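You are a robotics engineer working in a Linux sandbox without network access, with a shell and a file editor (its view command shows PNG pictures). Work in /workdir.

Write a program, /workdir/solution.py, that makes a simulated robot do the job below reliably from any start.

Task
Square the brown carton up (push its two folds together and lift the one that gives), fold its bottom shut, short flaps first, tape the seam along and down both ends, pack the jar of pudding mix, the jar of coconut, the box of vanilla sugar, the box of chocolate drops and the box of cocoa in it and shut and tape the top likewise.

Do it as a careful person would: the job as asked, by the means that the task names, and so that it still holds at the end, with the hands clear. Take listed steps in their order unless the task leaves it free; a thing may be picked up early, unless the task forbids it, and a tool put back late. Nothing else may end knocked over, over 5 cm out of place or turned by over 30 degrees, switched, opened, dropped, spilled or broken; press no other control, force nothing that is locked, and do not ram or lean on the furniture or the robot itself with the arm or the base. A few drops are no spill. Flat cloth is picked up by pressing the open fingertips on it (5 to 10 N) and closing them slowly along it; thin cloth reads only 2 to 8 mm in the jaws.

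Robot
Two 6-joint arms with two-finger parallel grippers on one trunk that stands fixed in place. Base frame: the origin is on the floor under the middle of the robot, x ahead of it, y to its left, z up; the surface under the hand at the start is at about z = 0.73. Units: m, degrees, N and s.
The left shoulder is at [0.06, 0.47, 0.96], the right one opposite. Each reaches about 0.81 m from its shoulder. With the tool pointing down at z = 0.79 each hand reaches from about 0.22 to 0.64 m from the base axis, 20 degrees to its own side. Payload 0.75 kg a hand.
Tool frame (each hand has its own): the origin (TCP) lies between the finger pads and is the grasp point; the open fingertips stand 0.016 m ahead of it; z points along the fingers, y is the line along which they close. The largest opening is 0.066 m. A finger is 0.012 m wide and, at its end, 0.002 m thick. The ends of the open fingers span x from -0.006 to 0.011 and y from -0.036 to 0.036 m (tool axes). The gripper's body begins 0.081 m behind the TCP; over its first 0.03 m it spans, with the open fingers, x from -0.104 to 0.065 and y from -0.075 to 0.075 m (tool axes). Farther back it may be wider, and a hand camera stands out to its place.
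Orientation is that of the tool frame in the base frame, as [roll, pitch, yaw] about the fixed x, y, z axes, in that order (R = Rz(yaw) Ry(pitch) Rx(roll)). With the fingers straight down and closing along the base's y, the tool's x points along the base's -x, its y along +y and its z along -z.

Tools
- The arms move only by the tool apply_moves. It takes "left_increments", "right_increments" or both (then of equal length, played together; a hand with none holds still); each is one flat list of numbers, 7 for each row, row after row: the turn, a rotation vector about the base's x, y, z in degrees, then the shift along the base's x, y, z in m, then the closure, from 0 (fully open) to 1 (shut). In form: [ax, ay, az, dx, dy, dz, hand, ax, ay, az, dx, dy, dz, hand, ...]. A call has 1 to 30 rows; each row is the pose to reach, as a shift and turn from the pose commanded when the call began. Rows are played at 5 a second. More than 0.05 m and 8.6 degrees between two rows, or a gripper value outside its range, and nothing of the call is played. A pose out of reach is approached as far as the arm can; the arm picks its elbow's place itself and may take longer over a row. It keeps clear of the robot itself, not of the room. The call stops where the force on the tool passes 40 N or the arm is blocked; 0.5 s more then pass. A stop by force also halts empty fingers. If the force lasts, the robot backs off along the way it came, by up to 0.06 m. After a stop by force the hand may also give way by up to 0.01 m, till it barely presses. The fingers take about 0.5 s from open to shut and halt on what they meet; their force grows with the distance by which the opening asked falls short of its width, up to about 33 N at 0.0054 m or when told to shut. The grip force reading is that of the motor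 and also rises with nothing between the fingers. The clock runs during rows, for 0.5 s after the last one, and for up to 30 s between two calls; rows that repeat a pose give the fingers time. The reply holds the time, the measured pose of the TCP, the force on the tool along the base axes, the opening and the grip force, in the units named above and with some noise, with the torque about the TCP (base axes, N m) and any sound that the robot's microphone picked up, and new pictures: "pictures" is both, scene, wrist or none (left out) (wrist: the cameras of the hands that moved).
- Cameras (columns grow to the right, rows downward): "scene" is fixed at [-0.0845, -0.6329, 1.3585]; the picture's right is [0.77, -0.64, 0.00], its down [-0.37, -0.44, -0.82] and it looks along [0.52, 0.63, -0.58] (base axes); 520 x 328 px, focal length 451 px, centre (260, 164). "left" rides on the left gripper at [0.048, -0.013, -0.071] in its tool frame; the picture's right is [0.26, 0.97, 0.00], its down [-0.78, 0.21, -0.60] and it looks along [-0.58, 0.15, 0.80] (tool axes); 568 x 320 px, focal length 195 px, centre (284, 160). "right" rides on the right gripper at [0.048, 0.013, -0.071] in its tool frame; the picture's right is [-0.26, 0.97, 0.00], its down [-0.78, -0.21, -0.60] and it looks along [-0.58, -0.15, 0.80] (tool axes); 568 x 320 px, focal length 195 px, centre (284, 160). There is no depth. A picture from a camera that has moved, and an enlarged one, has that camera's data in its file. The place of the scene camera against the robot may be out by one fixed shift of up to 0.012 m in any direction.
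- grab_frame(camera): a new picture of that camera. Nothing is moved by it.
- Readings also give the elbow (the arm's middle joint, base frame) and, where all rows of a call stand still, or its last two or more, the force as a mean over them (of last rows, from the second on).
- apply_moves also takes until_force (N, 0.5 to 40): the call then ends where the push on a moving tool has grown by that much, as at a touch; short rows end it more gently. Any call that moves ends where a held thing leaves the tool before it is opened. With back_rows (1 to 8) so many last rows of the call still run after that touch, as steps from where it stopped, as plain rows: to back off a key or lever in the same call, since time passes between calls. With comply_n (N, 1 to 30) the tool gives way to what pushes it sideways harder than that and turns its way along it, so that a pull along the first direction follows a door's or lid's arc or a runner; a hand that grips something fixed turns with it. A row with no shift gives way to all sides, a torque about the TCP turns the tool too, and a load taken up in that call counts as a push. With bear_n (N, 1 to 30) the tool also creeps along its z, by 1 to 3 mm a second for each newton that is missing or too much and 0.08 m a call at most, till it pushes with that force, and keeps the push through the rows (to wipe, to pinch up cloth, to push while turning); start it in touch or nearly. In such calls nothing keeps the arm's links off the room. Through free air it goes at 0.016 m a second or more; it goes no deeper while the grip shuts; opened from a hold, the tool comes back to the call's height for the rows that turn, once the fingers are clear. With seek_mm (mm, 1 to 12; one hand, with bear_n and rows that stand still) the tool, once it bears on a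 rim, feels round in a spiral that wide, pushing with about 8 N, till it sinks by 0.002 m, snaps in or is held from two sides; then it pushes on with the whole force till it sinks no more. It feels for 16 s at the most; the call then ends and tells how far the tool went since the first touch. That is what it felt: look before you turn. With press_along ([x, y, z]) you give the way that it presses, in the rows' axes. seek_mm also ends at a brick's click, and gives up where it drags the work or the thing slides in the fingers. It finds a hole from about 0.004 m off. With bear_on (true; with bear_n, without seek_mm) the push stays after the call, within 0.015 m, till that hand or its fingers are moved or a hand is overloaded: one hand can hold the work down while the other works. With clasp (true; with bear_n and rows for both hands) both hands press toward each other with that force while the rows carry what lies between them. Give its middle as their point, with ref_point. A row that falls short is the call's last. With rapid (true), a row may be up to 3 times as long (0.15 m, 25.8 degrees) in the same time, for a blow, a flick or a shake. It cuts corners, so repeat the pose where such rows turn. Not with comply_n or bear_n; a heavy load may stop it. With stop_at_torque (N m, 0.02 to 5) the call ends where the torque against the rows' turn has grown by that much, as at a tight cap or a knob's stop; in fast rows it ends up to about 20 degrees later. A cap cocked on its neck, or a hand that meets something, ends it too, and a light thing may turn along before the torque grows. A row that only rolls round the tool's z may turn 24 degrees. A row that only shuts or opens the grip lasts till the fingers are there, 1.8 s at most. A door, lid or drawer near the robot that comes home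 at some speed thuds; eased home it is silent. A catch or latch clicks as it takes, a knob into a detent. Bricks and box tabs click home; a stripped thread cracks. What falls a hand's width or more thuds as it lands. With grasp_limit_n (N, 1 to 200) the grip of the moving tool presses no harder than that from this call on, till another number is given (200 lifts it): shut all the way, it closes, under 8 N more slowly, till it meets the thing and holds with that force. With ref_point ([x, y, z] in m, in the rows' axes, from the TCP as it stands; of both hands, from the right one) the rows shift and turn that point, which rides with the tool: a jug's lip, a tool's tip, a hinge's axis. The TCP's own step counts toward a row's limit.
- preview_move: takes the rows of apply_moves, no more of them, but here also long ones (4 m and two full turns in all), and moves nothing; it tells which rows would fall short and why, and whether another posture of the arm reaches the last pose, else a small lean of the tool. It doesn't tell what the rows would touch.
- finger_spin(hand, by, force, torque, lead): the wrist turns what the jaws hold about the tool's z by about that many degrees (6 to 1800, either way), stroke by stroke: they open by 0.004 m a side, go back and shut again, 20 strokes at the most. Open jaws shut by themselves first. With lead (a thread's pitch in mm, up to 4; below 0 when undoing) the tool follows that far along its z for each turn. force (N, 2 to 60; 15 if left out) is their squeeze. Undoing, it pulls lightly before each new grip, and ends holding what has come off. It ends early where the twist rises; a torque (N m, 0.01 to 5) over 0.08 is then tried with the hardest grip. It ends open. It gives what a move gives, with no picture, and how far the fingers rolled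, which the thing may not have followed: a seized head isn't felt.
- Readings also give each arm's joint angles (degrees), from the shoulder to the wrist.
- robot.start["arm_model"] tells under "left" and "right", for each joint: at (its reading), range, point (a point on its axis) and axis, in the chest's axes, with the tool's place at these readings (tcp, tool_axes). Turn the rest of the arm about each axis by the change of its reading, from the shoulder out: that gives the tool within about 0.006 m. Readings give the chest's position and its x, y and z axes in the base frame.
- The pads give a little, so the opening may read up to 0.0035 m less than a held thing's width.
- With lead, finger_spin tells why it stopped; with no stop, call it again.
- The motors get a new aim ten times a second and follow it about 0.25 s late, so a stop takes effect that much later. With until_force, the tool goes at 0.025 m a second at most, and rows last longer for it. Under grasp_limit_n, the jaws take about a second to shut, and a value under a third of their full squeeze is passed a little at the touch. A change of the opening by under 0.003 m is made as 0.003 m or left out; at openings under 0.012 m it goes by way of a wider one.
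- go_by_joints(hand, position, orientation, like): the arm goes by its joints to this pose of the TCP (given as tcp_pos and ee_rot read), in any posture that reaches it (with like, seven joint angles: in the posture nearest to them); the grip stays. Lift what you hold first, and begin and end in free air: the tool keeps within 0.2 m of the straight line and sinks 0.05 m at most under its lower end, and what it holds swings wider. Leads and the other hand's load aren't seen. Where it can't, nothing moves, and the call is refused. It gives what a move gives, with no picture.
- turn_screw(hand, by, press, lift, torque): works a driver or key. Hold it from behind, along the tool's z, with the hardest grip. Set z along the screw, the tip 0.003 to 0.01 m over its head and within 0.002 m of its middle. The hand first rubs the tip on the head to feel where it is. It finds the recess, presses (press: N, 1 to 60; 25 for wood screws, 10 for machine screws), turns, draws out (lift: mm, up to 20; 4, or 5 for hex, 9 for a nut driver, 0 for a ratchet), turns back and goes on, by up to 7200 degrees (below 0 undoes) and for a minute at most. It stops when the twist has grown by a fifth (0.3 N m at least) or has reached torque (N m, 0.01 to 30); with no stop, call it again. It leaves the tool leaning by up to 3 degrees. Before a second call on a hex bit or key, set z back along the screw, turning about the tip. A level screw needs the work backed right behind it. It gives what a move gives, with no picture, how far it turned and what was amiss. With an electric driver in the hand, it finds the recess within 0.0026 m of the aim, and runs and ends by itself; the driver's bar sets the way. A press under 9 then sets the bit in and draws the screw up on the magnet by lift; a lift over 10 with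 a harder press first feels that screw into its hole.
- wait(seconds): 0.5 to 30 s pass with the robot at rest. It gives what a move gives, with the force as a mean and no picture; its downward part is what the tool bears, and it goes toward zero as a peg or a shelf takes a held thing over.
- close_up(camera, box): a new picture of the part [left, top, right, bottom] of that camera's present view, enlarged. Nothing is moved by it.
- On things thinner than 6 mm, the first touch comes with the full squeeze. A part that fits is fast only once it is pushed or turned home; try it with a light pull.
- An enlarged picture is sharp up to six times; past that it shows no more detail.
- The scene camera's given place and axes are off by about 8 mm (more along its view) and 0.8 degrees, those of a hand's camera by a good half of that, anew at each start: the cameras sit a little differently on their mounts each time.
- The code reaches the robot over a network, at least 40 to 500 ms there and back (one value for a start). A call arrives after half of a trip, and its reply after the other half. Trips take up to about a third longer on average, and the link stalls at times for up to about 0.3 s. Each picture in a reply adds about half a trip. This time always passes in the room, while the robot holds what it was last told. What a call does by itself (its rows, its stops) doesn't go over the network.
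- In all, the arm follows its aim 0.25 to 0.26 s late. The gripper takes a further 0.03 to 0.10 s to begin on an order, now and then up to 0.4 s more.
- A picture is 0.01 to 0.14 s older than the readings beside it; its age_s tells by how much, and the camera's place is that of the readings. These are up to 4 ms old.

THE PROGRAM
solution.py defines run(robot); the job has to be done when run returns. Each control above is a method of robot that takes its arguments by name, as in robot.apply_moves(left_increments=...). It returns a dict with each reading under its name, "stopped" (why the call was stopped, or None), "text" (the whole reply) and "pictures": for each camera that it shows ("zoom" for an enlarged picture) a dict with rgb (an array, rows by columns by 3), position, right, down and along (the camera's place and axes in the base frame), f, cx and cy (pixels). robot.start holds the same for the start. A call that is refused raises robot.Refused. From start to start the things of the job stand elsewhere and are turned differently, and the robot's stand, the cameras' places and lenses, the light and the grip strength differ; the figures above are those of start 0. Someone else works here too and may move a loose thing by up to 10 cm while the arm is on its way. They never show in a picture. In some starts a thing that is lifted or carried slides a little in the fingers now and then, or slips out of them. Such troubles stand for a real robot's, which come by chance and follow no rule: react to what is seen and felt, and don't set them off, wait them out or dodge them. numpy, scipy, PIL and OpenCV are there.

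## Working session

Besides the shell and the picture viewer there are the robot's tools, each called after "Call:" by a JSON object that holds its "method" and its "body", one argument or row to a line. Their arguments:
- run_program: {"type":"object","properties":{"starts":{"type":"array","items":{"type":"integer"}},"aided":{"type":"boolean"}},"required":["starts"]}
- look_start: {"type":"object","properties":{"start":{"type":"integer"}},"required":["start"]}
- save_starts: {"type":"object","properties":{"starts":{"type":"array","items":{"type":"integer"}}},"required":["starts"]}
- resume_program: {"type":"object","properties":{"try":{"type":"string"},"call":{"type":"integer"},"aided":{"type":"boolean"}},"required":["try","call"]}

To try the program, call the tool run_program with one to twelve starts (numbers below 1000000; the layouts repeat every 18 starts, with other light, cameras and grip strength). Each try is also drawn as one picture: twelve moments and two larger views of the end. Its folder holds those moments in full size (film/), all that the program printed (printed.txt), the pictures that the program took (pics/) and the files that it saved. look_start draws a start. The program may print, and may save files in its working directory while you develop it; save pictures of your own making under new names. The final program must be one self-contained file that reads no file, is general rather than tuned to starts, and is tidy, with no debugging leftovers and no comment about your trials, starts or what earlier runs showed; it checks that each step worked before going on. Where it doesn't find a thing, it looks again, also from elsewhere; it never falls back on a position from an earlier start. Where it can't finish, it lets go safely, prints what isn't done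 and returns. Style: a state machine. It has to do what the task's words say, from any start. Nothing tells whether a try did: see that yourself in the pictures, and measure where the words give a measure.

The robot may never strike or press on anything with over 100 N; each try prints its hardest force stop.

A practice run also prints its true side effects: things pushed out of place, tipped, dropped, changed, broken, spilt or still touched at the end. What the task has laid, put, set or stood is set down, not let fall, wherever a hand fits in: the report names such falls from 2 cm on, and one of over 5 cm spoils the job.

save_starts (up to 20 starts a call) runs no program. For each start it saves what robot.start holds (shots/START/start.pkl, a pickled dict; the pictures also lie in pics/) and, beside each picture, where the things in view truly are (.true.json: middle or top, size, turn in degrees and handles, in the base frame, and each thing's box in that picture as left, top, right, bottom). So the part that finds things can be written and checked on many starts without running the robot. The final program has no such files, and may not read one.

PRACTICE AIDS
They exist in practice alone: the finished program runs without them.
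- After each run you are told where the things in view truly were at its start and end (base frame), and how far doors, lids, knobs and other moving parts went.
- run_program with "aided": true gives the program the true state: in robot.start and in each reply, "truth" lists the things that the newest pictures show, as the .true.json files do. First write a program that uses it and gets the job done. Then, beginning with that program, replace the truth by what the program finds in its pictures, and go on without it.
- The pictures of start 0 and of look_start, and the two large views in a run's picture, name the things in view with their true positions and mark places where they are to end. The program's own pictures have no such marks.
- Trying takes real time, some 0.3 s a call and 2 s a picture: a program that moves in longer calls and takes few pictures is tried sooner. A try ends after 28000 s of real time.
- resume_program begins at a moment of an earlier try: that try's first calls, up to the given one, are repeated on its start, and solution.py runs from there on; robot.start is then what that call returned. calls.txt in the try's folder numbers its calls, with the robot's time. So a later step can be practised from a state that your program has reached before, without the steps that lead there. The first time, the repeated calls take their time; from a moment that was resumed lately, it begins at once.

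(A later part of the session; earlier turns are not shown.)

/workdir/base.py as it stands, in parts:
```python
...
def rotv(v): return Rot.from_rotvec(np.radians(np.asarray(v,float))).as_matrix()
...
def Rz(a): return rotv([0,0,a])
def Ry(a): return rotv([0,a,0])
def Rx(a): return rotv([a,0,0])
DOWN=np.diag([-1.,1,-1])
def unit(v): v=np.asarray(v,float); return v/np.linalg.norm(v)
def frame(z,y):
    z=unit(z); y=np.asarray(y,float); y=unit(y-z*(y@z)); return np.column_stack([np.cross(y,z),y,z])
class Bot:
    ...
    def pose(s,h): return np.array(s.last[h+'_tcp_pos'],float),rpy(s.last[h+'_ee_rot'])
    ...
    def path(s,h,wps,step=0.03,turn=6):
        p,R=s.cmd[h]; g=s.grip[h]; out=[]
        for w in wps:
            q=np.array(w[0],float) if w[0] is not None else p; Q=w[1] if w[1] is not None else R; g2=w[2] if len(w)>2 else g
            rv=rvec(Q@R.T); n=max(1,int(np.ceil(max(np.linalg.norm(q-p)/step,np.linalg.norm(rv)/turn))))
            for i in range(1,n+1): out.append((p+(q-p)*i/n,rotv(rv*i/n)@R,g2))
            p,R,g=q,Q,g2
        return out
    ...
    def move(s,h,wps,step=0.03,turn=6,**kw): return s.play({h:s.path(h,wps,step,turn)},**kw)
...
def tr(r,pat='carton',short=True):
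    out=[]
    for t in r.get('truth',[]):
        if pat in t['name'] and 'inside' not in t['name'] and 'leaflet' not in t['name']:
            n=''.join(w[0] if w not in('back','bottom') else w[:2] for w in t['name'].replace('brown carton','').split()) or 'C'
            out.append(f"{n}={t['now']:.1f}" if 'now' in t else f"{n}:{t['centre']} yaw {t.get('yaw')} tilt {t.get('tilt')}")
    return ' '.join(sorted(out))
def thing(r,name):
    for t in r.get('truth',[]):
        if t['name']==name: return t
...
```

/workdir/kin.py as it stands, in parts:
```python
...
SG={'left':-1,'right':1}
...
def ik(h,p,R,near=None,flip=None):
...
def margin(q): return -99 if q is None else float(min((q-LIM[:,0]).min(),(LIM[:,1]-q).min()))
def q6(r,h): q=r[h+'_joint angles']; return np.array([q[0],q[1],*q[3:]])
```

```bash
cd /workdir; cat >> base.py <<'E'
sn=lambda a:np.sin(np.radians(a)); cs=lambda a:np.cos(np.radians(a))
E
cat >> kin.py <<'E'
class KBot(Bot):
    def play(s,rows,**kw):
        for h,v in rows.items():
            q=q6(s.last,h); worst=(99,None)
            for p,R,g in v:
                n=ik(h,p,R,q)
                if margin(n)<worst[0]: worst=(margin(n),n,p)
                if n is not None: q=n
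            if worst[0]<2: print('MARGIN',h,worst)
        r=Bot.play(s,rows,**kw)
        for h in rows:
            e=np.linalg.norm(s.pose(h)[0]-s.cmd[h][0])
            if e>0.025: print('FAR',h,s.pose(h)[0]-s.cmd[h][0],r['text'][:300])
        return r
def tip(p,R,g=1): return (p-R@[0.002,0,0.016],R,g)
E
cat > solution.py <<'E'
import sys; sys.path.insert(0,'/workdir')
from kin import *
def run(robot):
    b=KBot(robot); r=robot.start
    t=thing(r,'brown carton inside'); G=Rz(t['yaw']+90); u,v,z=G.T
    C=np.array([*t['top'][:2],0.73])+0.045*u
    s,c=sn,cs
    P=lambda a,bb,h:C+u*a+v*bb+z*h
    def st(tag):
        r=robot.grab_frame(camera='scene'); print(tag,tr(r),b.last['left_wrist_force'],b.last['right_wrist_force'],b.last['right_tcp_pos'])
    RL=frame(-v*s(25)-z*c(25),v)
    RR=frame(u*s(20)-z*c(20),-u)
    print(ik('right',*tip(P(-0.14,-0.16,0),RR)[:2]),ik('left',*tip(P(0,0.04,0),RL)[:2]))
    b.play({'left':b.path('left',[tip(P(0,0.04,0.08),RL)]),'right':b.path('right',[tip(P(-0.14,-0.16,0.08),RR)])})
    b.play({'left':b.path('left',[tip(P(0,0.04,-0.006),RL)],0.01),'right':b.path('right',[tip(P(-0.14,-0.16,0.001),RR)],0.01)})
    st('down')
    b.move('right',[tip(P(-0.115,-0.16,0.001),RR)],0.004); st('touch')
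    for a in (15,30):
        b.move('right',[tip(P(-0.0505-0.064*c(a),-0.16,0.003+0.075*s(a)),RR)],0.004); st('arc %d'%a)
    for x in (-0.085,-0.06,-0.045,-0.03):
        b.move('right',[tip(P(x,-0.16,0.035),RR)],0.005); st('push %.3f'%x)
        b.move('right',[tip(P(-0.125,-0.16,0.03),RR)],0.01); st('   released')
    robot.wait(seconds=10); st('10 s')
E
```

```text
(no output)
```

Call:
{"method": "run_program", "body": {
  "starts": [2],
  "aided": true
}}

```text
start 2: the program ran to its end; ended at 47 s after 27 calls; force stops 0; side effects: carton left is still touched; picture: runs/019_start2/film.png
truly, at the start (base frame, m): jar of pudding mix middle [0.364, 0.154, 0.763], turned 10.0 degrees; brown carton inside top [0.43, -0.065, 0.808], turned -90.0 degrees; jar of coconut middle [0.508, 0.354, 0.763], turned 98.0 degrees; box of vanilla sugar middle [0.673, 0.207, 0.748], turned -110.0 degrees; box of chocolate drops middle [0.559, 0.189, 0.749], turned 48.0 degrees; box of cocoa middle [0.37, 0.32, 0.761], turned -13.0 degrees; brown carton front bottom flap middle [0.386, -0.065, 0.732], turned to 0.0 degrees (shut 90.0, open 0.0); brown carton left bottom flap middle [0.39, -0.03, 0.738], turned to 0.0 degrees (shut 90.0, open 0.0); brown carton back bottom flap middle [0.386, -0.215, 0.741], turned to 0.0 degrees (shut 90.0, open 0.0); brown carton left wall middle [0.475, -0.03, 0.738], turned to 2.0 degrees (shut 90.0, open 0.0); brown carton back wall middle [0.475, -0.215, 0.741], turned to 178.0 degrees (shut 90.0, open 0.0); brown carton left top flap middle [0.56, -0.03, 0.738], turned to 0.0 degrees (shut 90.0, open 0.0); brown carton front top flap middle [0.564, -0.065, 0.732], turned to 0.0 degrees (shut 90.0,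 open 0.0); brown carton back top flap middle [0.564, -0.215, 0.741], turned to 0.0 degrees (shut 90.0, open 0.0)
truly, at the end (base frame, m): jar of pudding mix middle [0.364, 0.154, 0.763], turned 10.0 degrees; brown carton inside top [0.435, -0.069, 0.808], turned -89.0 degrees; jar of coconut middle [0.508, 0.354, 0.763], turned 98.0 degrees; box of vanilla sugar middle [0.673, 0.207, 0.748], turned -110.0 degrees; box of chocolate drops middle [0.559, 0.189, 0.749], turned 48.0 degrees; box of cocoa middle [0.37, 0.32, 0.761], turned -13.0 degrees; brown carton left wall middle [0.479, -0.033, 0.738], turned to 2.0 degrees (shut 90.0, open 0.0); brown carton back bottom flap middle [0.393, -0.219, 0.741], turned to 0.4 degrees (shut 90.0, open 0.0); brown carton left top flap middle [0.563, -0.031, 0.738], turned to 0.0 degrees (shut 90.0, open 0.0); brown carton left bottom flap middle [0.394, -0.034, 0.738], turned to 0.0 degrees (shut 90.0, open 0.0); brown carton front top flap middle [0.568, -0.066, 0.732], turned to 0.0 degrees (shut 90.0, open 0.0); brown carton front bottom flap middle [0.39, -0.069, 0.732], turned to 0.0 degrees (shut 90.0, open 0.0); brown carton back wall middle [0.482, -0.218, 0.741], turned to 178.0 degrees (shut 90.0, open 0.0); brown carton back top flap middle [0.571, -0.216, 0.741], turned to 0.0 degrees (shut 90.0, open 0.0); red tape gun middle [0.504, -0.481, 0.759], turned 10.0 degrees; carton leaflet middle [0.804, -0.14, 0.863], turned -90.0 degrees
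truly, parts that move: brown carton front bottom flap turns from 90 (shut) to 0 (open) degrees: 0 at the start, 0 to 0 on the way, 0 at the end; brown carton left bottom flap turns from 90 (shut) to 0 (open) degrees: 0 at the start, 0 to 0 on the way, 0 at the end; brown carton back bottom flap turns from 90 (shut) to 0 (open) degrees: 0 at the start, 0 to 0.4 on the way, 0.4 at the end; brown carton left wall turns from 90 (shut) to 0 (open) degrees: 2 at the start, 2 to 2 on the way, 2 at the end; brown carton back wall turns from 90 (shut) to 0 (open) degrees: 178 at the start, 178 to 178 on the way, 178 at the end; brown carton left top flap turns from 90 (shut) to 0 (open) degrees: 0 at the start, 0 to 0 on the way, 0 at the end; brown carton front top flap turns from 90 (shut) to 0 (open) degrees: 0 at the start, 0 to 0 on the way, 0 at the end; brown carton back top flap turns from 90 (shut) to 0 (open) degrees: 0 at the start, 0 to 0 on the way, 0 at the end
[ 50.8309  26.3399 127.6172 -50.5139  20.0948   7.8141] [44.0816 65.9345 43.9543 21.9782 54.2116 33.6187]
down babof=0.0 batf=0.0 baw=178.0 fbof=0.0 ftf=0.0 lbof=0.0 ltf=0.0 lw=2.0 [-14.4, 14.0, 11.3] [1.6, 3.0, 5.2] [0.3306, -0.2222, 0.7554]
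touch babof=0.4 batf=0.0 baw=178.0 fbof=0.0 ftf=0.0 lbof=0.0 ltf=0.0 lw=2.0 [-11.3, 12.4, 8.8] [-9.8, -8.5, 6.1] [0.3491, -0.2257, 0.7522]
arc 15 babof=0.4 batf=0.0 baw=178.0 fbof=0.0 ftf=0.0 lbof=0.0 ltf=0.0 lw=2.0 [-10.3, 11.3, 9.3] [-0.5, -1.9, -9.1] [0.3487, -0.2299, 0.7595]
arc 30 babof=0.4 batf=0.0 baw=178.0 fbof=0.0 ftf=0.0 lbof=0.0 ltf=0.0 lw=2.0 [-9.3, 10.6, 9.1] [-2.1, -2.1, -10.1] [0.3547, -0.2299, 0.7765]
push -0.085 babof=0.4 batf=0.0 baw=178.0 fbof=0.0 ftf=0.0 lbof=0.0 ltf=0.0 lw=2.0 [-7.9, 8.5, 8.5] [-9.1, -7.4, 3.9] [0.3809, -0.2257, 0.7853]
   released babof=0.4 batf=0.0 baw=178.0 fbof=0.0 ftf=0.0 lbof=0.0 ltf=0.0 lw=2.0 [-7.6, 8.3, 8.9] [8.3, 8.7, -7.9] [0.3408, -0.2294, 0.7706]
push -0.060 babof=0.4 batf=0.0 baw=178.0 fbof=0.0 ftf=0.0 lbof=0.0 ltf=0.0 lw=2.0 [-6.5, 7.0, 9.1] [-9.2, -7.8, 2.2] [0.4037, -0.2249, 0.7859]
   released babof=0.4 batf=0.0 baw=178.0 fbof=0.0 ftf=0.0 lbof=0.0 ltf=0.0 lw=2.0 [-4.7, 5.3, 9.5] [7.7, 8.9, -7.0] [0.3424, -0.2291, 0.7714]
push -0.045 babof=0.4 batf=0.0 baw=178.0 fbof=0.0 ftf=0.0 lbof=0.0 ltf=0.0 lw=2.0 [-3.4, 4.6, 8.8] [-10.4, -8.0, 4.0] [0.4193, -0.2253, 0.7859]
   released babof=0.4 batf=0.0 baw=178.0 fbof=0.0 ftf=0.0 lbof=0.0 ltf=0.0 lw=2.0 [-3.5, 3.5, 8.0] [8.1, 8.8, -7.5] [0.3418, -0.2276, 0.7709]
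push -0.030 babof=0.4 batf=0.0 baw=178.0 fbof=0.0 ftf=0.0 lbof=0.0 ltf=0.0 lw=2.0 [-2.1, 3.7, 8.0] [-9.6, -8.8, 3.7] [0.4338, -0.2246, 0.7856]
   released babof=0.4 batf=0.0 baw=178.0 fbof=0.0 ftf=0.0 lbof=0.0 ltf=0.0 lw=2.0 [-3.2, 3.0, 9.1] [8.1, 9.8, -8.4] [0.3424, -0.227, 0.7706]
10 s babof=0.4 batf=0.0 baw=178.0 fbof=0.0 ftf=0.0 lbof=0.0 ltf=0.0 lw=2.0 [-3.2, 3.0, 9.1] [8.1, 9.8, -8.4] [0.3424, -0.227, 0.7706]
```

```bash
cd /workdir; python3 - <<'E'
s=open('solution.py').read()
s=s.replace("tip(P(-0.14,-0.16,0.001),RR)","tip(P(-0.14,-0.16,-0.008),RR)").replace("tip(P(-0.115,-0.16,0.001),RR)","tip(P(-0.110,-0.16,-0.007),RR)")
s=s.replace("-0.0505-0.064*c(a),-0.16,0.003+","-0.0505-0.058*c(a),-0.16,0.003+").replace("P(0,0.04,-0.006)","P(0,0.04,-0.012)")
open('solution.py','w').write(s)
E
```

```text
(no output)
```

Call:
{"method": "run_program", "body": {
  "starts": [2],
  "aided": true
}}

```text
start 2: the program ran to its end; ended at 47 s after 27 calls; force stops 0; side effects: carton left is still touched; picture: runs/020_start2/film.png
truly, at the start (base frame, m): jar of pudding mix middle [0.364, 0.154, 0.763], turned 10.0 degrees; brown carton inside top [0.43, -0.065, 0.808], turned -90.0 degrees; jar of coconut middle [0.508, 0.354, 0.763], turned 98.0 degrees; box of vanilla sugar middle [0.673, 0.207, 0.748], turned -110.0 degrees; box of chocolate drops middle [0.559, 0.189, 0.749], turned 48.0 degrees; box of cocoa middle [0.37, 0.32, 0.761], turned -13.0 degrees; brown carton front bottom flap middle [0.386, -0.065, 0.732], turned to 0.0 degrees (shut 90.0, open 0.0); brown carton left bottom flap middle [0.39, -0.03, 0.738], turned to 0.0 degrees (shut 90.0, open 0.0); brown carton back bottom flap middle [0.386, -0.215, 0.741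], turned to 0.0 degrees (shut 90.0, open 0.0); brown carton left wall middle [0.475, -0.03, 0.738], turned to 2.0 degrees (shut 90.0, open 0.0); brown carton back wall middle [0.475, -0.215, 0.741], turned to 178.0 degrees (shut 90.0, open 0.0); brown carton left top flap middle [0.56, -0.03, 0.738], turned to 0.0 degrees (shut 90.0, open 0.0); brown carton front top flap middle [0.564, -0.065, 0.732], turned to 0.0 degrees (shut 90.0, open 0.0); brown carton back top flap middle [0.564, -0.215, 0.741], turned to 0.0 degrees (shut 90.0, open 0.0)
truly, at the end (base frame, m): jar of pudding mix middle [0.364, 0.154, 0.763], turned 10.0 degrees; brown carton inside top [0.438, -0.071, 0.808], turned -89.0 degrees; jar of coconut middle [0.508, 0.354, 0.763], turned 98.0 degrees; box of vanilla sugar middle [0.673, 0.207, 0.748], turned -110.0 degrees; box of chocolate drops middle [0.559, 0.189, 0.749], turned 48.0 degrees; box of cocoa middle [0.37, 0.32, 0.761], turned -13.0 degrees; brown carton left wall middle [0.482, -0.035, 0.738], turned to 2.0 degrees (shut 90.0, open 0.0); brown carton back bottom flap middle [0.397, -0.222, 0.741], turned to 0.2 degrees (shut 90.0, open 0.0); brown carton left top flap middle [0.566, -0.033, 0.738], turned to 0.0 degrees (shut 90.0, open 0.0); brown carton left bottom flap middle [0.397, -0.037, 0.738], turned to 0.0 degrees (shut 90.0, open 0.0); brown carton front top flap middle [0.571, -0.068, 0.732], turned to 0.0 degrees (shut 90.0, open 0.0); brown carton front bottom flap middle [0.394, -0.072, 0.732], turned to 0.0 degrees (shut 90.0, open 0.0); brown carton back wall middle [0.486, -0.22, 0.741], turned to 178.0 degrees (shut 90.0, open 0.0); brown carton back top flap middle [0.575, -0.218, 0.741], turned to 0.0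 degrees (shut 90.0, open 0.0); red tape gun middle [0.504, -0.481, 0.759], turned 10.0 degrees; carton leaflet middle [0.804, -0.14, 0.863], turned -90.0 degrees
truly, parts that move: brown carton front bottom flap turns from 90 (shut) to 0 (open) degrees: 0 at the start, 0 to 0 on the way, 0 at the end; brown carton left bottom flap turns from 90 (shut) to 0 (open) degrees: 0 at the start, 0 to 0 on the way, 0 at the end; brown carton back bottom flap turns from 90 (shut) to 0 (open) degrees: 0 at the start, 0 to 0.4 on the way, 0.2 at the end; brown carton left wall turns from 90 (shut) to 0 (open) degrees: 2 at the start, 2 to 2 on the way, 2 at the end; brown carton back wall turns from 90 (shut) to 0 (open) degrees: 178 at the start, 178 to 178 on the way, 178 at the end; brown carton left top flap turns from 90 (shut) to 0 (open) degrees: 0 at the start, 0 to 0 on the way, 0 at the end; brown carton front top flap turns from 90 (shut) to 0 (open) degrees: 0 at the start, 0 to 0 on the way, 0 at the end; brown carton back top flap turns from 90 (shut) to 0 (open) degrees: 0 at the start, 0 to 0 on the way, 0 at the end
[ 50.8309  26.3399 127.6172 -50.5139  20.0948   7.8141] [44.0816 65.9345 43.9543 21.9782 54.2116 33.6187]
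down babof=0.0 batf=0.0 baw=178.0 fbof=0.0 ftf=0.0 lbof=0.0 ltf=0.0 lw=2.0 [-12.3, 12.8, 14.4] [1.3, 2.6, 5.0] [0.3305, -0.223, 0.7472]
touch babof=0.4 batf=0.0 baw=178.0 fbof=0.0 ftf=0.0 lbof=0.0 ltf=0.0 lw=2.0 [-8.1, 10.0, 11.6] [-22.1, -11.5, 16.3] [0.3487, -0.2234, 0.7457]
arc 15 babof=0.2 batf=0.0 baw=178.0 fbof=0.0 ftf=0.0 lbof=0.0 ltf=0.0 lw=2.0 [-8.4, 8.6, 12.6] [-1.9, -2.2, -9.0] [0.3542, -0.23, 0.7596]
arc 30 babof=0.2 batf=0.0 baw=178.0 fbof=0.0 ftf=0.0 lbof=0.0 ltf=0.0 lw=2.0 [-6.0, 7.7, 11.7] [-0.9, -1.0, -9.9] [0.3604, -0.2296, 0.7766]
push -0.085 babof=0.2 batf=0.0 baw=178.0 fbof=0.0 ftf=0.0 lbof=0.0 ltf=0.0 lw=2.0 [-5.9, 7.6, 11.9] [-8.8, -7.4, 4.3] [0.3804, -0.2254, 0.7862]
   released babof=0.2 batf=0.0 baw=178.0 fbof=0.0 ftf=0.0 lbof=0.0 ltf=0.0 lw=2.0 [-5.4, 6.6, 11.6] [8.8, 9.3, -6.8] [0.3407, -0.2288, 0.7703]
push -0.060 babof=0.2 batf=0.0 baw=178.0 fbof=0.0 ftf=0.0 lbof=0.0 ltf=0.0 lw=2.0 [-4.1, 5.3, 11.9] [-9.5, -7.2, 4.0] [0.404, -0.2255, 0.7859]
   released babof=0.2 batf=0.0 baw=178.0 fbof=0.0 ftf=0.0 lbof=0.0 ltf=0.0 lw=2.0 [-2.9, 5.0, 11.6] [8.5, 8.7, -7.4] [0.3419, -0.2293, 0.771]
push -0.045 babof=0.2 batf=0.0 baw=178.0 fbof=0.0 ftf=0.0 lbof=0.0 ltf=0.0 lw=2.0 [-3.0, 4.3, 12.5] [-10.7, -8.4, 3.0] [0.4195, -0.2254, 0.7854]
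   released babof=0.2 batf=0.0 baw=178.0 fbof=0.0 ftf=0.0 lbof=0.0 ltf=0.0 lw=2.0 [-2.4, 3.1, 11.8] [8.3, 9.0, -9.1] [0.3416, -0.2269, 0.7711]
push -0.030 babof=0.2 batf=0.0 baw=178.0 fbof=0.0 ftf=0.0 lbof=0.0 ltf=0.0 lw=2.0 [-1.9, 3.5, 11.6] [-10.6, -8.0, 2.4] [0.434, -0.2243, 0.7854]
   released babof=0.2 batf=0.0 baw=178.0 fbof=0.0 ftf=0.0 lbof=0.0 ltf=0.0 lw=2.0 [-1.5, 2.9, 11.8] [8.5, 9.1, -6.6] [0.3429, -0.227, 0.7704]
10 s babof=0.2 batf=0.0 baw=178.0 fbof=0.0 ftf=0.0 lbof=0.0 ltf=0.0 lw=2.0 [-1.5, 2.9, 11.8] [8.5, 9.1, -6.6] [0.3429, -0.227, 0.7704]
```

```bash
cd /workdir; cat > solution.py <<'E'
import sys; sys.path.insert(0,'/workdir')
from kin import *
def run(robot):
    b=KBot(robot); r=robot.start
    t=thing(r,'brown carton inside'); G=Rz(t['yaw']+90); u,v,z=G.T
    C=np.array([*t['top'][:2],0.73])+0.045*u
    s,c=sn,cs
    P=lambda a,bb,h:C+u*a+v*bb+z*h
    def st(tag):
        r=robot.grab_frame(camera='scene'); print(tag,tr(r),thing(r,'brown carton back bottom flap')['centre'],b.last['left_wrist_force'],b.last['right_wrist_force'],b.last['right_tcp_pos'],flush=True)
    RL=frame(-v*s(25)-z*c(25),u)
    RR=frame(u*s(45)-z*c(45),-u)
    def low(p): return (p-RR@[0.002,0.034,0.016],RR,0)
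    b.play({'left':b.path('left',[tip(P(0,0.04,0.08),RL,0)]),'right':b.path('right',[low(P(-0.14,-0.16,0.08))])})
    b.play({'left':b.path('left',[tip(P(0,0.04,-0.014),RL,0)],0.01),'right':b.path('right',[low(P(-0.14,-0.16,-0.008))],0.01)})
    st('down')
    b.move('right',[low(P(-0.110,-0.16,-0.006))],0.004,pictures='wrist'); st('touch')
    for a in (8,15,30):
        b.move('right',[low(P(-0.0505-0.056*c(a),-0.16,0.003+0.075*s(a)))],0.004,pictures='wrist'); st('arc %d'%a)
    b.move('right',[low(P(-0.14,-0.16,0.03))],0.01); st('   released')
E
```

```text
(no output)
```

Call:
{"method": "run_program", "body": {
  "starts": [2],
  "aided": true
}}

```text
start 2: the program ran to its end; ended at 16 s after 13 calls; force stops 1, the hardest at 40 N; side effects: none; picture: runs/021_start2/film.png
truly, at the start (base frame, m): jar of pudding mix middle [0.364, 0.154, 0.763], turned 10.0 degrees; brown carton inside top [0.43, -0.065, 0.808], turned -90.0 degrees; jar of coconut middle [0.508, 0.354, 0.763], turned 98.0 degrees; box of vanilla sugar middle [0.673, 0.207, 0.748], turned -110.0 degrees; box of chocolate drops middle [0.559, 0.189, 0.749], turned 48.0 degrees; box of cocoa middle [0.37, 0.32, 0.761], turned -13.0 degrees; brown carton front bottom flap middle [0.386, -0.065, 0.732], turned to 0.0 degrees (shut 90.0, open 0.0); brown carton left bottom flap middle [0.39, -0.03, 0.738], turned to 0.0 degrees (shut 90.0, open 0.0); brown carton back bottom flap middle [0.386, -0.215, 0.741], turned to 0.0 degrees (shut 90.0, open 0.0); brown carton left wall middle [0.475, -0.03, 0.738], turned to 2.0 degrees (shut 90.0, open 0.0); brown carton back wall middle [0.475, -0.215, 0.741], turned to 178.0 degrees (shut 90.0, open 0.0); brown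 carton left top flap middle [0.56, -0.03, 0.738], turned to 0.0 degrees (shut 90.0, open 0.0); brown carton front top flap middle [0.564, -0.065, 0.732], turned to 0.0 degrees (shut 90.0, open 0.0); brown carton back top flap middle [0.564, -0.215, 0.741], turned to 0.0 degrees (shut 90.0, open 0.0)
truly, at the end (base frame, m): jar of pudding mix middle [0.364, 0.154, 0.763], turned 10.0 degrees; brown carton inside top [0.443, -0.076, 0.808], turned -87.0 degrees; jar of coconut middle [0.508, 0.354, 0.763], turned 98.0 degrees; box of vanilla sugar middle [0.673, 0.207, 0.748], turned -110.0 degrees; box of chocolate drops middle [0.559, 0.189, 0.749], turned 48.0 degrees; box of cocoa middle [0.37, 0.32, 0.761], turned -13.0 degrees; brown carton left wall middle [0.485, -0.038, 0.738], turned to 2.0 degrees (shut 90.0, open 0.0); brown carton back bottom flap middle [0.407, -0.228, 0.741], turned to -0.7 degrees (shut 90.0, open 0.0); brown carton left bottom flap middle [0.4, -0.043, 0.738], turned to 0.0 degrees (shut 90.0, open 0.0); brown carton left top flap middle [0.57, -0.034, 0.739], turned to -1.1 degrees (shut 90.0, open 0.0); brown carton right bottom flap middle [0.413, -0.263, 0.734], turned to -0.0 degrees (shut 90.0, open 0.0); brown carton front bottom flap middle [0.398, -0.078, 0.732], turned to 0.1 degrees (shut 90.0, open 0.0); brown carton front top flap middle [0.576, -0.069, 0.732], turned to 1.1 degrees (shut 90.0, open 0.0); brown carton back wall middle [0.495, -0.223, 0.741], turned to 178.0 degrees (shut 90.0, open 0.0); brown carton back top flap middle [0.584, -0.218, 0.741], turned to 0.0 degrees (shut 90.0, open 0.0); red tape gun middle [0.504, -0.481, 0.759], turned 10.0 degrees
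truly, parts that move: brown carton front bottom flap turns from 90 (shut) to 0 (open) degrees: 0 at the start, 0 to 0.1 on the way, 0.1 at the end; brown carton left bottom flap turns from 90 (shut) to 0 (open) degrees: 0 at the start, 0 to 0 on the way, 0 at the end; brown carton back bottom flap turns from 90 (shut) to 0 (open) degrees: 0 at the start, -4.1 to 0 on the way, -0.7 at the end; brown carton left wall turns from 90 (shut) to 0 (open) degrees: 2 at the start, 2 to 2 on the way, 2 at the end; brown carton back wall turns from 90 (shut) to 0 (open) degrees: 178 at the start, 178 to 178 on the way, 178 at the end; brown carton left top flap turns from 90 (shut) to 0 (open) degrees: 0 at the start, -2.3 to 0 on the way, -1.1 at the end; brown carton front top flap turns from 90 (shut) to 0 (open) degrees: 0 at the start, 0 to 2.8 on the way, 1.1 at the end; brown carton back top flap turns from 90 (shut) to 0 (open) degrees: 0 at the start, 0 to 0 on the way, 0 at the end
down babof=0.0 batf=0.0 baw=178.0 fbof=0.1 ftf=0.1 lbof=0.0 ltf=0.0 lw=2.0 [0.39, -0.22, 0.741] [-13.8, 14.2, 17.3] [-6.0, -6.6, 11.5] [0.3453, -0.2258, 0.7662]
STOP stopped in row 6 (right hand): the force on the tool passed its limit at 40 N (the readings are from after the stop); the commanded pose is now the measured one
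touch babof=0.0 batf=0.0 baw=178.0 fbof=0.1 ftf=0.1 lbof=0.0 ltf=0.0 lw=2.0 rbof=-0.0 [0.39, -0.221, 0.741] [-11.0, 10.5, 1.5] [-3.5, -0.1, 6.6] [0.3538, -0.2219, 0.7662]
arc 8 babof=-0.7 batf=0.0 baw=178.0 fbof=0.1 ftf=0.2 lbof=0.0 ltf=0.0 lw=2.0 rbof=0.0 [0.4, -0.224, 0.742] [-7.9, 8.9, 0.9] [-4.6, -4.5, -2.3] [0.3775, -0.2267, 0.7727]
arc 15 babof=-1.0 batf=0.0 baw=178.0 fbof=0.1 ftf=0.4 lbof=0.0 ltf=-0.0 lw=2.0 rbof=0.0 [0.402, -0.226, 0.743] [-7.8, 7.6, 1.1] [-1.6, -0.8, -9.5] [0.3787, -0.2294, 0.7753]
arc 30 babof=-4.1 batf=0.0 baw=178.0 fbof=0.1 ftf=2.8 lbof=0.0 ltf=-2.3 lw=2.0 rbof=0.0 [0.407, -0.227, 0.755] [-3.8, 4.1, 3.4] [-3.9, -2.6, -10.5] [0.3842, -0.2304, 0.7909]
   released babof=-0.7 batf=0.0 baw=178.0 fbof=0.1 ftf=1.1 lbof=0.0 ltf=-1.1 lw=2.0 rbof=-0.0 [0.407, -0.228, 0.741] [-2.7, 3.5, -0.2] [6.5, 8.4, -9.4] [0.3474, -0.2248, 0.7877]
```

```bash
cd /workdir; cat > solution.py <<'E'
import sys; sys.path.insert(0,'/workdir')
from kin import *
def run(robot):
    b=KBot(robot); r=robot.start
    t=thing(r,'brown carton inside'); G=Rz(t['yaw']+90); u,v,z=G.T
    C=np.array([*t['top'][:2],0.73])+0.045*u
    s,c=sn,cs
    P=lambda a,bb,h:C+u*a+v*bb+z*h
    def st(tag):
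        r=robot.grab_frame(camera='scene'); print(tag,tr(r),(thing(r,'brown carton back bottom flap') or {}).get('centre'),b.last['left_wrist_force'],b.last['right_wrist_force'],b.last['right_tcp_pos'],flush=True)
    RL=frame(unit(-v*s(35)-z*c(35)+u*0.15),u)
    RR=frame(u*s(45)-z*c(45),-u)
    def low(p): return (p-RR@[0.002,0.034,0.016],RR,0)
    b.play({'left':b.path('left',[tip(P(-0.03,-0.085,0.08),RL,1)]),'right':b.path('right',[low(P(-0.14,-0.19,0.08))])})
    b.move('right',[low(P(-0.14,-0.19,-0.003))],0.01)
    b.move('left',[tip(P(-0.03,-0.085,-0.014),RL,1)],0.01)
    st('down')
    b.move('right',[low(P(-0.112,-0.19,-0.001))],0.004); st('touch')
    for a in (8,15,30):
        b.move('right',[low(P(-0.0505-0.056*c(a),-0.19,0.003+0.070*s(a)))],0.004); st('arc %d'%a)
    for x,h in ((-0.09,0.035),(-0.075,0.03),(-0.06,0.02)):
        b.move('right',[low(P(x,-0.19,h))],0.005); st('push %.3f'%x)
        b.move('right',[low(P(-0.125,-0.19,0.012))],0.01); st('   released')
    robot.wait(seconds=10); st('10 s')
E
```

```text
(no output)
```

Call:
{"method": "run_program", "body": {
  "starts": [2],
  "aided": true
}}

```text
start 2: the program ran to its end; ended at 40 s after 26 calls; force stops 0; side effects: none; picture: runs/022_start2/film.png
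truly, at the start (base frame, m): jar of pudding mix middle [0.364, 0.154, 0.763], turned 10.0 degrees; brown carton inside top [0.43, -0.065, 0.808], turned -90.0 degrees; jar of coconut middle [0.508, 0.354, 0.763], turned 98.0 degrees; box of vanilla sugar middle [0.673, 0.207, 0.748], turned -110.0 degrees; box of chocolate drops middle [0.559, 0.189, 0.749], turned 48.0 degrees; box of cocoa middle [0.37, 0.32, 0.761], turned -13.0 degrees; brown carton front bottom flap middle [0.386, -0.065, 0.732], turned to 0.0 degrees (shut 90.0, open 0.0); brown carton left bottom flap middle [0.39, -0.03, 0.738], turned to 0.0 degrees (shut 90.0, open 0.0); brown carton back bottom flap middle [0.386, -0.215, 0.741], turned to 0.0 degrees (shut 90.0, open 0.0); brown carton left wall middle [0.475, -0.03, 0.738], turned to 2.0 degrees (shut 90.0, open 0.0); brown carton back wall middle [0.475, -0.215, 0.741], turned to 178.0 degrees (shut 90.0, open 0.0); brown carton left top flap middle [0.56, -0.03, 0.738], turned to 0.0 degrees (shut 90.0, open 0.0); brown carton front top flap middle [0.564, -0.065, 0.732], turned to 0.0 degrees (shut 90.0, open 0.0); brown carton back top flap middle [0.564, -0.215, 0.741], turned to 0.0 degrees (shut 90.0, open 0.0)
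truly, at the end (base frame, m): jar of pudding mix middle [0.364, 0.154, 0.763], turned 10.0 degrees; brown carton inside top [0.43, -0.065, 0.808], turned -90.0 degrees; jar of coconut middle [0.508, 0.354, 0.763], turned 98.0 degrees; box of vanilla sugar middle [0.673, 0.207, 0.748], turned -110.0 degrees; box of chocolate drops middle [0.559, 0.189, 0.749], turned 48.0 degrees; box of cocoa middle [0.37, 0.32, 0.761], turned -13.0 degrees; brown carton right bottom flap middle [0.39, -0.25, 0.734], turned to -0.0 degrees (shut 90.0, open 0.0); brown carton back bottom flap middle [0.386, -0.215, 0.741], turned to 0.0 degrees (shut 90.0, open 0.0); brown carton front bottom flap middle [0.386, -0.065, 0.732], turned to 0.0 degrees (shut 90.0, open 0.0); brown carton left wall middle [0.475, -0.03, 0.738], turned to 2.0 degrees (shut 90.0, open 0.0); brown carton back wall middle [0.475, -0.215, 0.741], turned to 178.0 degrees (shut 90.0, open 0.0); brown carton left bottom flap middle [0.39, -0.03, 0.738], turned to 0.0 degrees (shut 90.0, open 0.0); brown carton front top flap middle [0.564, -0.065, 0.732], turned to 0.0 degrees (shut 90.0, open 0.0); brown carton left top flap middle [0.56, -0.03, 0.738], turned to 0.0 degrees (shut 90.0, open 0.0); brown carton back top flap middle [0.564, -0.215, 0.741], turned to 0.0 degrees (shut 90.0, open 0.0); red tape gun middle [0.504, -0.481, 0.759], turned 10.0 degrees
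truly, parts that move: brown carton front bottom flap turns from 90 (shut) to 0 (open) degrees: 0 at the start, 0 to 0 on the way, 0 at the end; brown carton left bottom flap turns from 90 (shut) to 0 (open) degrees: 0 at the start, 0 to 0 on the way, 0 at the end; brown carton back bottom flap turns from 90 (shut) to 0 (open) degrees: 0 at the start, 0 to 0 on the way, 0 at the end; brown carton left wall turns from 90 (shut) to 0 (open) degrees: 2 at the start, 2 to 2 on the way, 2 at the end; brown carton back wall turns from 90 (shut) to 0 (open) degrees: 178 at the start, 178 to 178 on the way, 178 at the end; brown carton left top flap turns from 90 (shut) to 0 (open) degrees: 0 at the start, 0 to 0 on the way, 0 at the end; brown carton front top flap turns from 90 (shut) to 0 (open) degrees: 0 at the start, 0 to 0 on the way, 0 at the end; brown carton back top flap turns from 90 (shut) to 0 (open) degrees: 0 at the start, 0 to 0 on the way, 0 at the end
MARGIN left (-99, None, array([ 0.4426, -0.1426,  0.8241]))
MARGIN left (-99, None, array([ 0.4426, -0.1426,  0.8147]))
FAR left [-0.0087  0.0122  0.0692] clock: 7.8
left_tcp_pos: [0.4339, -0.1304, 0.7993]
left_ee_rot: [173.8, 34.2, 92.5]
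left_wrist_force: [-4.4, 5.1, 4.6]
left_torque: [0.33, 0.18, -0.11]
left_opening: 0.0
left_grasp_force: 26.1
left_joint angles: [54.7, 70.9, 0.0, 26.4, 15.8, 51.1, -37.5]
left_elbow: [0.235, 0.2229, 1.0021]
left hand
down babof=0.0 batf=0.0 baw=178.0 fbof=0.0 ftf=0.0 lbof=0.0 ltf=0.0 lw=2.0 [0.386, -0.215, 0.741] [-4.4, 5.1, 4.6] [-1.0, -0.7, 6.2] [0.3458, -0.2443, 0.7799]
touch babof=0.0 batf=0.0 baw=178.0 fbof=0.0 ftf=0.0 lbof=0.0 ltf=0.0 lw=2.0 [0.386, -0.215, 0.741] [-4.7, 6.3, 3.2] [-7.5, -6.7, 7.2] [0.3719, -0.2476, 0.7808]
arc 8 babof=0.0 batf=0.0 baw=178.0 fbof=0.0 ftf=0.0 lbof=0.0 ltf=0.0 lw=2.0 [0.386, -0.215, 0.741] [-4.3, 6.5, 3.5] [-2.6, -1.5, -9.5] [0.3741, -0.2519, 0.7809]
arc 15 babof=0.0 batf=0.0 baw=178.0 fbof=0.0 ftf=0.0 lbof=0.0 ltf=0.0 lw=2.0 [0.386, -0.215, 0.741] [1.2, -1.8, 2.7] [-1.6, -1.1, -8.9] [0.3761, -0.2521, 0.7881]
arc 30 babof=0.0 batf=0.0 baw=178.0 fbof=0.0 ftf=0.0 lbof=0.0 ltf=0.0 lw=2.0 [0.386, -0.215, 0.741] [0.0, -0.5, 2.9] [-2.4, -0.9, -9.1] [0.3824, -0.2515, 0.8055]
push -0.090 babof=0.0 batf=0.0 baw=178.0 fbof=0.0 ftf=0.0 lbof=0.0 ltf=0.0 lw=2.0 [0.386, -0.215, 0.741] [-0.2, -0.3, 3.3] [-5.8, -3.7, 2.0] [0.3926, -0.2487, 0.8104]
   released babof=0.0 batf=0.0 baw=178.0 fbof=0.0 ftf=0.0 lbof=0.0 ltf=0.0 lw=2.0 [0.386, -0.215, 0.741] [6.1, -8.8, 2.1] [2.6, 2.5, 5.2] [0.3628, -0.243, 0.795]
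push -0.075 babof=0.0 batf=0.0 baw=178.0 fbof=0.0 ftf=0.0 lbof=0.0 ltf=0.0 lw=2.0 [0.386, -0.215, 0.741] [4.0, -4.9, 0.6] [-6.1, -5.8, 1.6] [0.4081, -0.2494, 0.8076]
   released babof=0.0 batf=0.0 baw=178.0 fbof=0.0 ftf=0.0 lbof=0.0 ltf=0.0 lw=2.0 [0.386, -0.215, 0.741] [2.2, -3.5, 0.9] [3.6, 3.0, 4.0] [0.3628, -0.2441, 0.7945]
push -0.060 babof=0.0 batf=0.0 baw=178.0 fbof=0.0 ftf=0.0 lbof=0.0 ltf=0.0 lw=2.0 [0.386, -0.215, 0.741] [0.5, -1.1, -0.2] [-8.6, -7.0, 4.7] [0.4229, -0.2472, 0.8006]
   released babof=0.0 batf=0.0 baw=178.0 fbof=0.0 ftf=0.0 lbof=0.0 ltf=0.0 lw=2.0 [0.386, -0.215, 0.741] [1.9, -1.6, 0.6] [7.0, 8.7, -9.8] [0.3612, -0.248, 0.7826]
10 s babof=0.0 batf=0.0 baw=178.0 fbof=0.0 ftf=0.0 lbof=0.0 ltf=0.0 lw=2.0 [0.386, -0.215, 0.741] [1.9, -1.6, 0.6] [7.0, 8.7, -9.8] [0.3612, -0.248, 0.7826]
```

```bash
cd /workdir; python3 - <<'E'
s=open('solution.py').read()
s=s.replace("RL=frame(unit(-v*s(35)-z*c(35)+u*0.15),u)","RL=frame(unit(-v*s(35)-z*c(35)+u*0.3),u)").replace("P(-0.03,-0.085,","P(-0.03,0.0,").replace("-0.19","-0.16")
s=s.replace("low(P(-0.14,-0.16,-0.003))","low(P(-0.14,-0.16,-0.008))").replace("low(P(-0.112,-0.16,-0.001))","low(P(-0.114,-0.16,-0.002))")
open('solution.py','w').write(s)
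E
```

```text
(no output)
```

Call:
{"method": "run_program", "body": {
  "starts": [2],
  "aided": true
}}

```text
start 2: the program ran to its end; ended at 41 s after 26 calls; force stops 0; side effects: carton left is still touched; picture: runs/023_start2/film.png
truly, at the start (base frame, m): jar of pudding mix middle [0.364, 0.154, 0.763], turned 10.0 degrees; brown carton inside top [0.43, -0.065, 0.808], turned -90.0 degrees; jar of coconut middle [0.508, 0.354, 0.763], turned 98.0 degrees; box of vanilla sugar middle [0.673, 0.207, 0.748], turned -110.0 degrees; box of chocolate drops middle [0.559, 0.189, 0.749], turned 48.0 degrees; box of cocoa middle [0.37, 0.32, 0.761], turned -13.0 degrees; brown carton front bottom flap middle [0.386, -0.065, 0.732], turned to 0.0 degrees (shut 90.0, open 0.0); brown carton left bottom flap middle [0.39, -0.03, 0.738], turned to 0.0 degrees (shut 90.0, open 0.0); brown carton back bottom flap middle [0.386, -0.215, 0.741], turned to 0.0 degrees (shut 90.0, open 0.0); brown carton left wall middle [0.475, -0.03, 0.738], turned to 2.0 degrees (shut 90.0, open 0.0); brown carton back wall middle [0.475, -0.215, 0.741], turned to 178.0 degrees (shut 90.0, open 0.0); brown carton left top flap middle [0.56, -0.03, 0.738], turned to 0.0 degrees (shut 90.0, open 0.0); brown carton front top flap middle [0.564, -0.065, 0.732], turned to 0.0 degrees (shut 90.0, open 0.0); brown carton back top flap middle [0.564, -0.215, 0.741], turned to 0.0 degrees (shut 90.0, open 0.0)
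truly, at the end (base frame, m): jar of pudding mix middle [0.364, 0.154, 0.763], turned 10.0 degrees; brown carton inside top [0.446, -0.074, 0.808], turned -86.0 degrees; jar of coconut middle [0.508, 0.354, 0.763], turned 98.0 degrees; box of vanilla sugar middle [0.673, 0.207, 0.748], turned -110.0 degrees; box of chocolate drops middle [0.559, 0.189, 0.749], turned 48.0 degrees; box of cocoa middle [0.37, 0.32, 0.761], turned -13.0 degrees; brown carton left wall middle [0.488, -0.036, 0.738], turned to 2.0 degrees (shut 90.0, open 0.0); brown carton back bottom flap middle [0.411, -0.227, 0.741], turned to 0.2 degrees (shut 90.0, open 0.0); brown carton left bottom flap middle [0.403, -0.042, 0.738], turned to 0.0 degrees (shut 90.0, open 0.0); brown carton front bottom flap middle [0.402, -0.077, 0.732], turned to 0.1 degrees (shut 90.0, open 0.0); brown carton right bottom flap middle [0.417, -0.261, 0.734], turned to -0.0 degrees (shut 90.0, open 0.0); brown carton left top flap middle [0.573, -0.031, 0.738], turned to 0.0 degrees (shut 90.0, open 0.0); brown carton front top flap middle [0.579, -0.066, 0.732], turned to 0.1 degrees (shut 90.0, open 0.0); brown carton back wall middle [0.5, -0.221, 0.741], turned to 178.0 degrees (shut 90.0, open 0.0); brown carton back top flap middle [0.588, -0.216, 0.741], turned to 0.0 degrees (shut 90.0, open 0.0); red tape gun middle [0.504, -0.481, 0.759], turned 10.0 degrees
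truly, parts that move: brown carton front bottom flap turns from 90 (shut) to 0 (open) degrees: 0 at the start, 0 to 0.1 on the way, 0.1 at the end; brown carton left bottom flap turns from 90 (shut) to 0 (open) degrees: 0 at the start, 0 to 0 on the way, 0 at the end; brown carton back bottom flap turns from 90 (shut) to 0 (open) degrees: 0 at the start, -15.5 to 0.2 on the way, 0.2 at the end; brown carton left wall turns from 90 (shut) to 0 (open) degrees: 2 at the start, 2 to 2 on the way, 2 at the end; brown carton back wall turns from 90 (shut) to 0 (open) degrees: 178 at the start, 178 to 178 on the way, 178 at the end; brown carton left top flap turns from 90 (shut) to 0 (open) degrees: 0 at the start, 0 to 0 on the way, 0 at the end; brown carton front top flap turns from 90 (shut) to 0 (open) degrees: 0 at the start, 0 to 0.1 on the way, 0.1 at the end; brown carton back top flap turns from 90 (shut) to 0 (open) degrees: 0 at the start, 0 to 0 on the way, 0 at the end
down babof=0.0 batf=0.0 baw=178.0 fbof=0.1 ftf=0.0 lbof=0.0 ltf=0.0 lw=2.0 [0.394, -0.224, 0.741] [-9.0, 12.8, 18.8] [-6.9, -7.4, 12.3] [0.3447, -0.2255, 0.7661]
touch babof=0.0 batf=0.0 baw=178.0 fbof=0.1 ftf=0.0 lbof=0.0 ltf=0.0 lw=2.0 [0.395, -0.224, 0.741] [-7.1, 10.6, 18.2] [-5.8, -7.2, 5.1] [0.3703, -0.226, 0.77]
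arc 8 babof=-0.3 batf=0.0 baw=178.0 fbof=0.1 ftf=0.0 lbof=0.0 ltf=0.0 lw=2.0 [0.395, -0.224, 0.741] [-6.0, 9.2, 17.6] [-3.0, -0.7, -10.3] [0.3745, -0.2311, 0.77]
arc 15 babof=-4.7 batf=0.0 baw=178.0 fbof=0.1 ftf=0.0 lbof=0.0 ltf=0.0 lw=2.0 [0.396, -0.225, 0.744] [-6.6, 8.6, 17.5] [-1.3, 1.0, -11.6] [0.3756, -0.2313, 0.7761]
arc 30 babof=-14.0 batf=0.0 baw=178.0 fbof=0.1 ftf=0.1 lbof=0.0 ltf=0.0 lw=2.0 [0.399, -0.226, 0.75] [-3.9, 6.4, 15.7] [-3.2, -2.0, -13.7] [0.3793, -0.2327, 0.79]
push -0.090 babof=-15.5 batf=0.0 baw=178.0 fbof=0.1 ftf=0.1 lbof=0.0 ltf=0.0 lw=2.0 [0.41, -0.226, 0.752] [-3.1, 6.0, 16.1] [-8.3, -7.6, -4.1] [0.3895, -0.2325, 0.7934]
   released babof=0.2 batf=0.0 baw=178.0 fbof=0.1 ftf=0.1 lbof=0.0 ltf=0.0 lw=2.0 [0.411, -0.226, 0.741] [-2.1, 6.4, 15.3] [3.0, 2.5, 4.8] [0.3632, -0.222, 0.7859]
push -0.075 babof=0.2 batf=0.0 baw=178.0 fbof=0.1 ftf=0.1 lbof=0.0 ltf=0.0 lw=2.0 [0.411, -0.226, 0.741] [-2.6, 5.3, 15.3] [-5.9, -4.4, -0.5] [0.4083, -0.2281, 0.7962]
   released babof=0.2 batf=0.0 baw=178.0 fbof=0.1 ftf=0.1 lbof=0.0 ltf=0.0 lw=2.0 [0.411, -0.226, 0.741] [-3.2, 5.7, 16.0] [3.1, 3.4, 5.6] [0.3634, -0.2223, 0.7855]
push -0.060 babof=0.2 batf=0.0 baw=178.0 fbof=0.1 ftf=0.1 lbof=0.0 ltf=0.0 lw=2.0 [0.411, -0.226, 0.741] [-2.1, 5.5, 14.4] [-8.3, -7.3, 5.0] [0.4233, -0.2256, 0.7919]
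   released babof=0.2 batf=0.0 baw=178.0 fbof=0.1 ftf=0.1 lbof=0.0 ltf=0.0 lw=2.0 [0.411, -0.226, 0.741] [0.0, 4.4, 15.2] [6.3, 8.7, -9.9] [0.3616, -0.2269, 0.773]
10 s babof=0.2 batf=0.0 baw=178.0 fbof=0.1 ftf=0.1 lbof=0.0 ltf=0.0 lw=2.0 [0.411, -0.227, 0.741] [0.0, 4.4, 15.2] [6.3, 8.7, -9.9] [0.3616, -0.2269, 0.773]
```

```bash
cd /workdir
cat > solution.py <<'E'
import sys; sys.path.insert(0,'/workdir')
from kin import *
def run(robot):
    b=KBot(robot); rng=np.random.default_rng(0); log=[]
    qc={h:q6(robot.start,h) for h in SG}
    for i in range(70):
        rows={}
        for h in SG:
            while True:
                if i%4==0:
                    p=np.array([rng.uniform(.35,.52),-SG[h]*rng.uniform(.17,.35),rng.uniform(0.92,1.02)])
                    R=Rz(SG[h]*rng.uniform(0,70))@Ry(-rng.uniform(0,60))@Rx(rng.uniform(-25,25))@DOWN@Rz(rng.uniform(-60,60))
                else:
                    sc=(0.3,1,3)[i%4-1]
                    p=b.cmd[h][0]+rng.normal(size=3)*0.006*sc; R=rotv(rng.normal(size=3)*1.5*sc)@b.cmd[h][1]
                q=ik(h,p,R,qc[h])
                if margin(q)>8 and q[4]>20 and p[2]>0.9: break
            rows[h]=b.path(h,[(p,R)],0.025,5); qc[h]=q
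        r=b.play(rows)
        r2=robot.wait(seconds=0.5) if i%5==0 else r
        log.append({h:dict(qc=qc[h],q=q6(r,h),q2=q6(r2,h),p=b.cmd[h][0],R=b.cmd[h][1],pm=r[h+'_tcp_pos'],F=r[h+'_wrist_force'],T=r[h+'_torque'],qs=[ik(h,p,R,qc[h]) for p,R,g in rows[h]]) for h in SG})
    pickle.dump(log,open('log.pkl','wb'))
E
```

```text
(no output)
```

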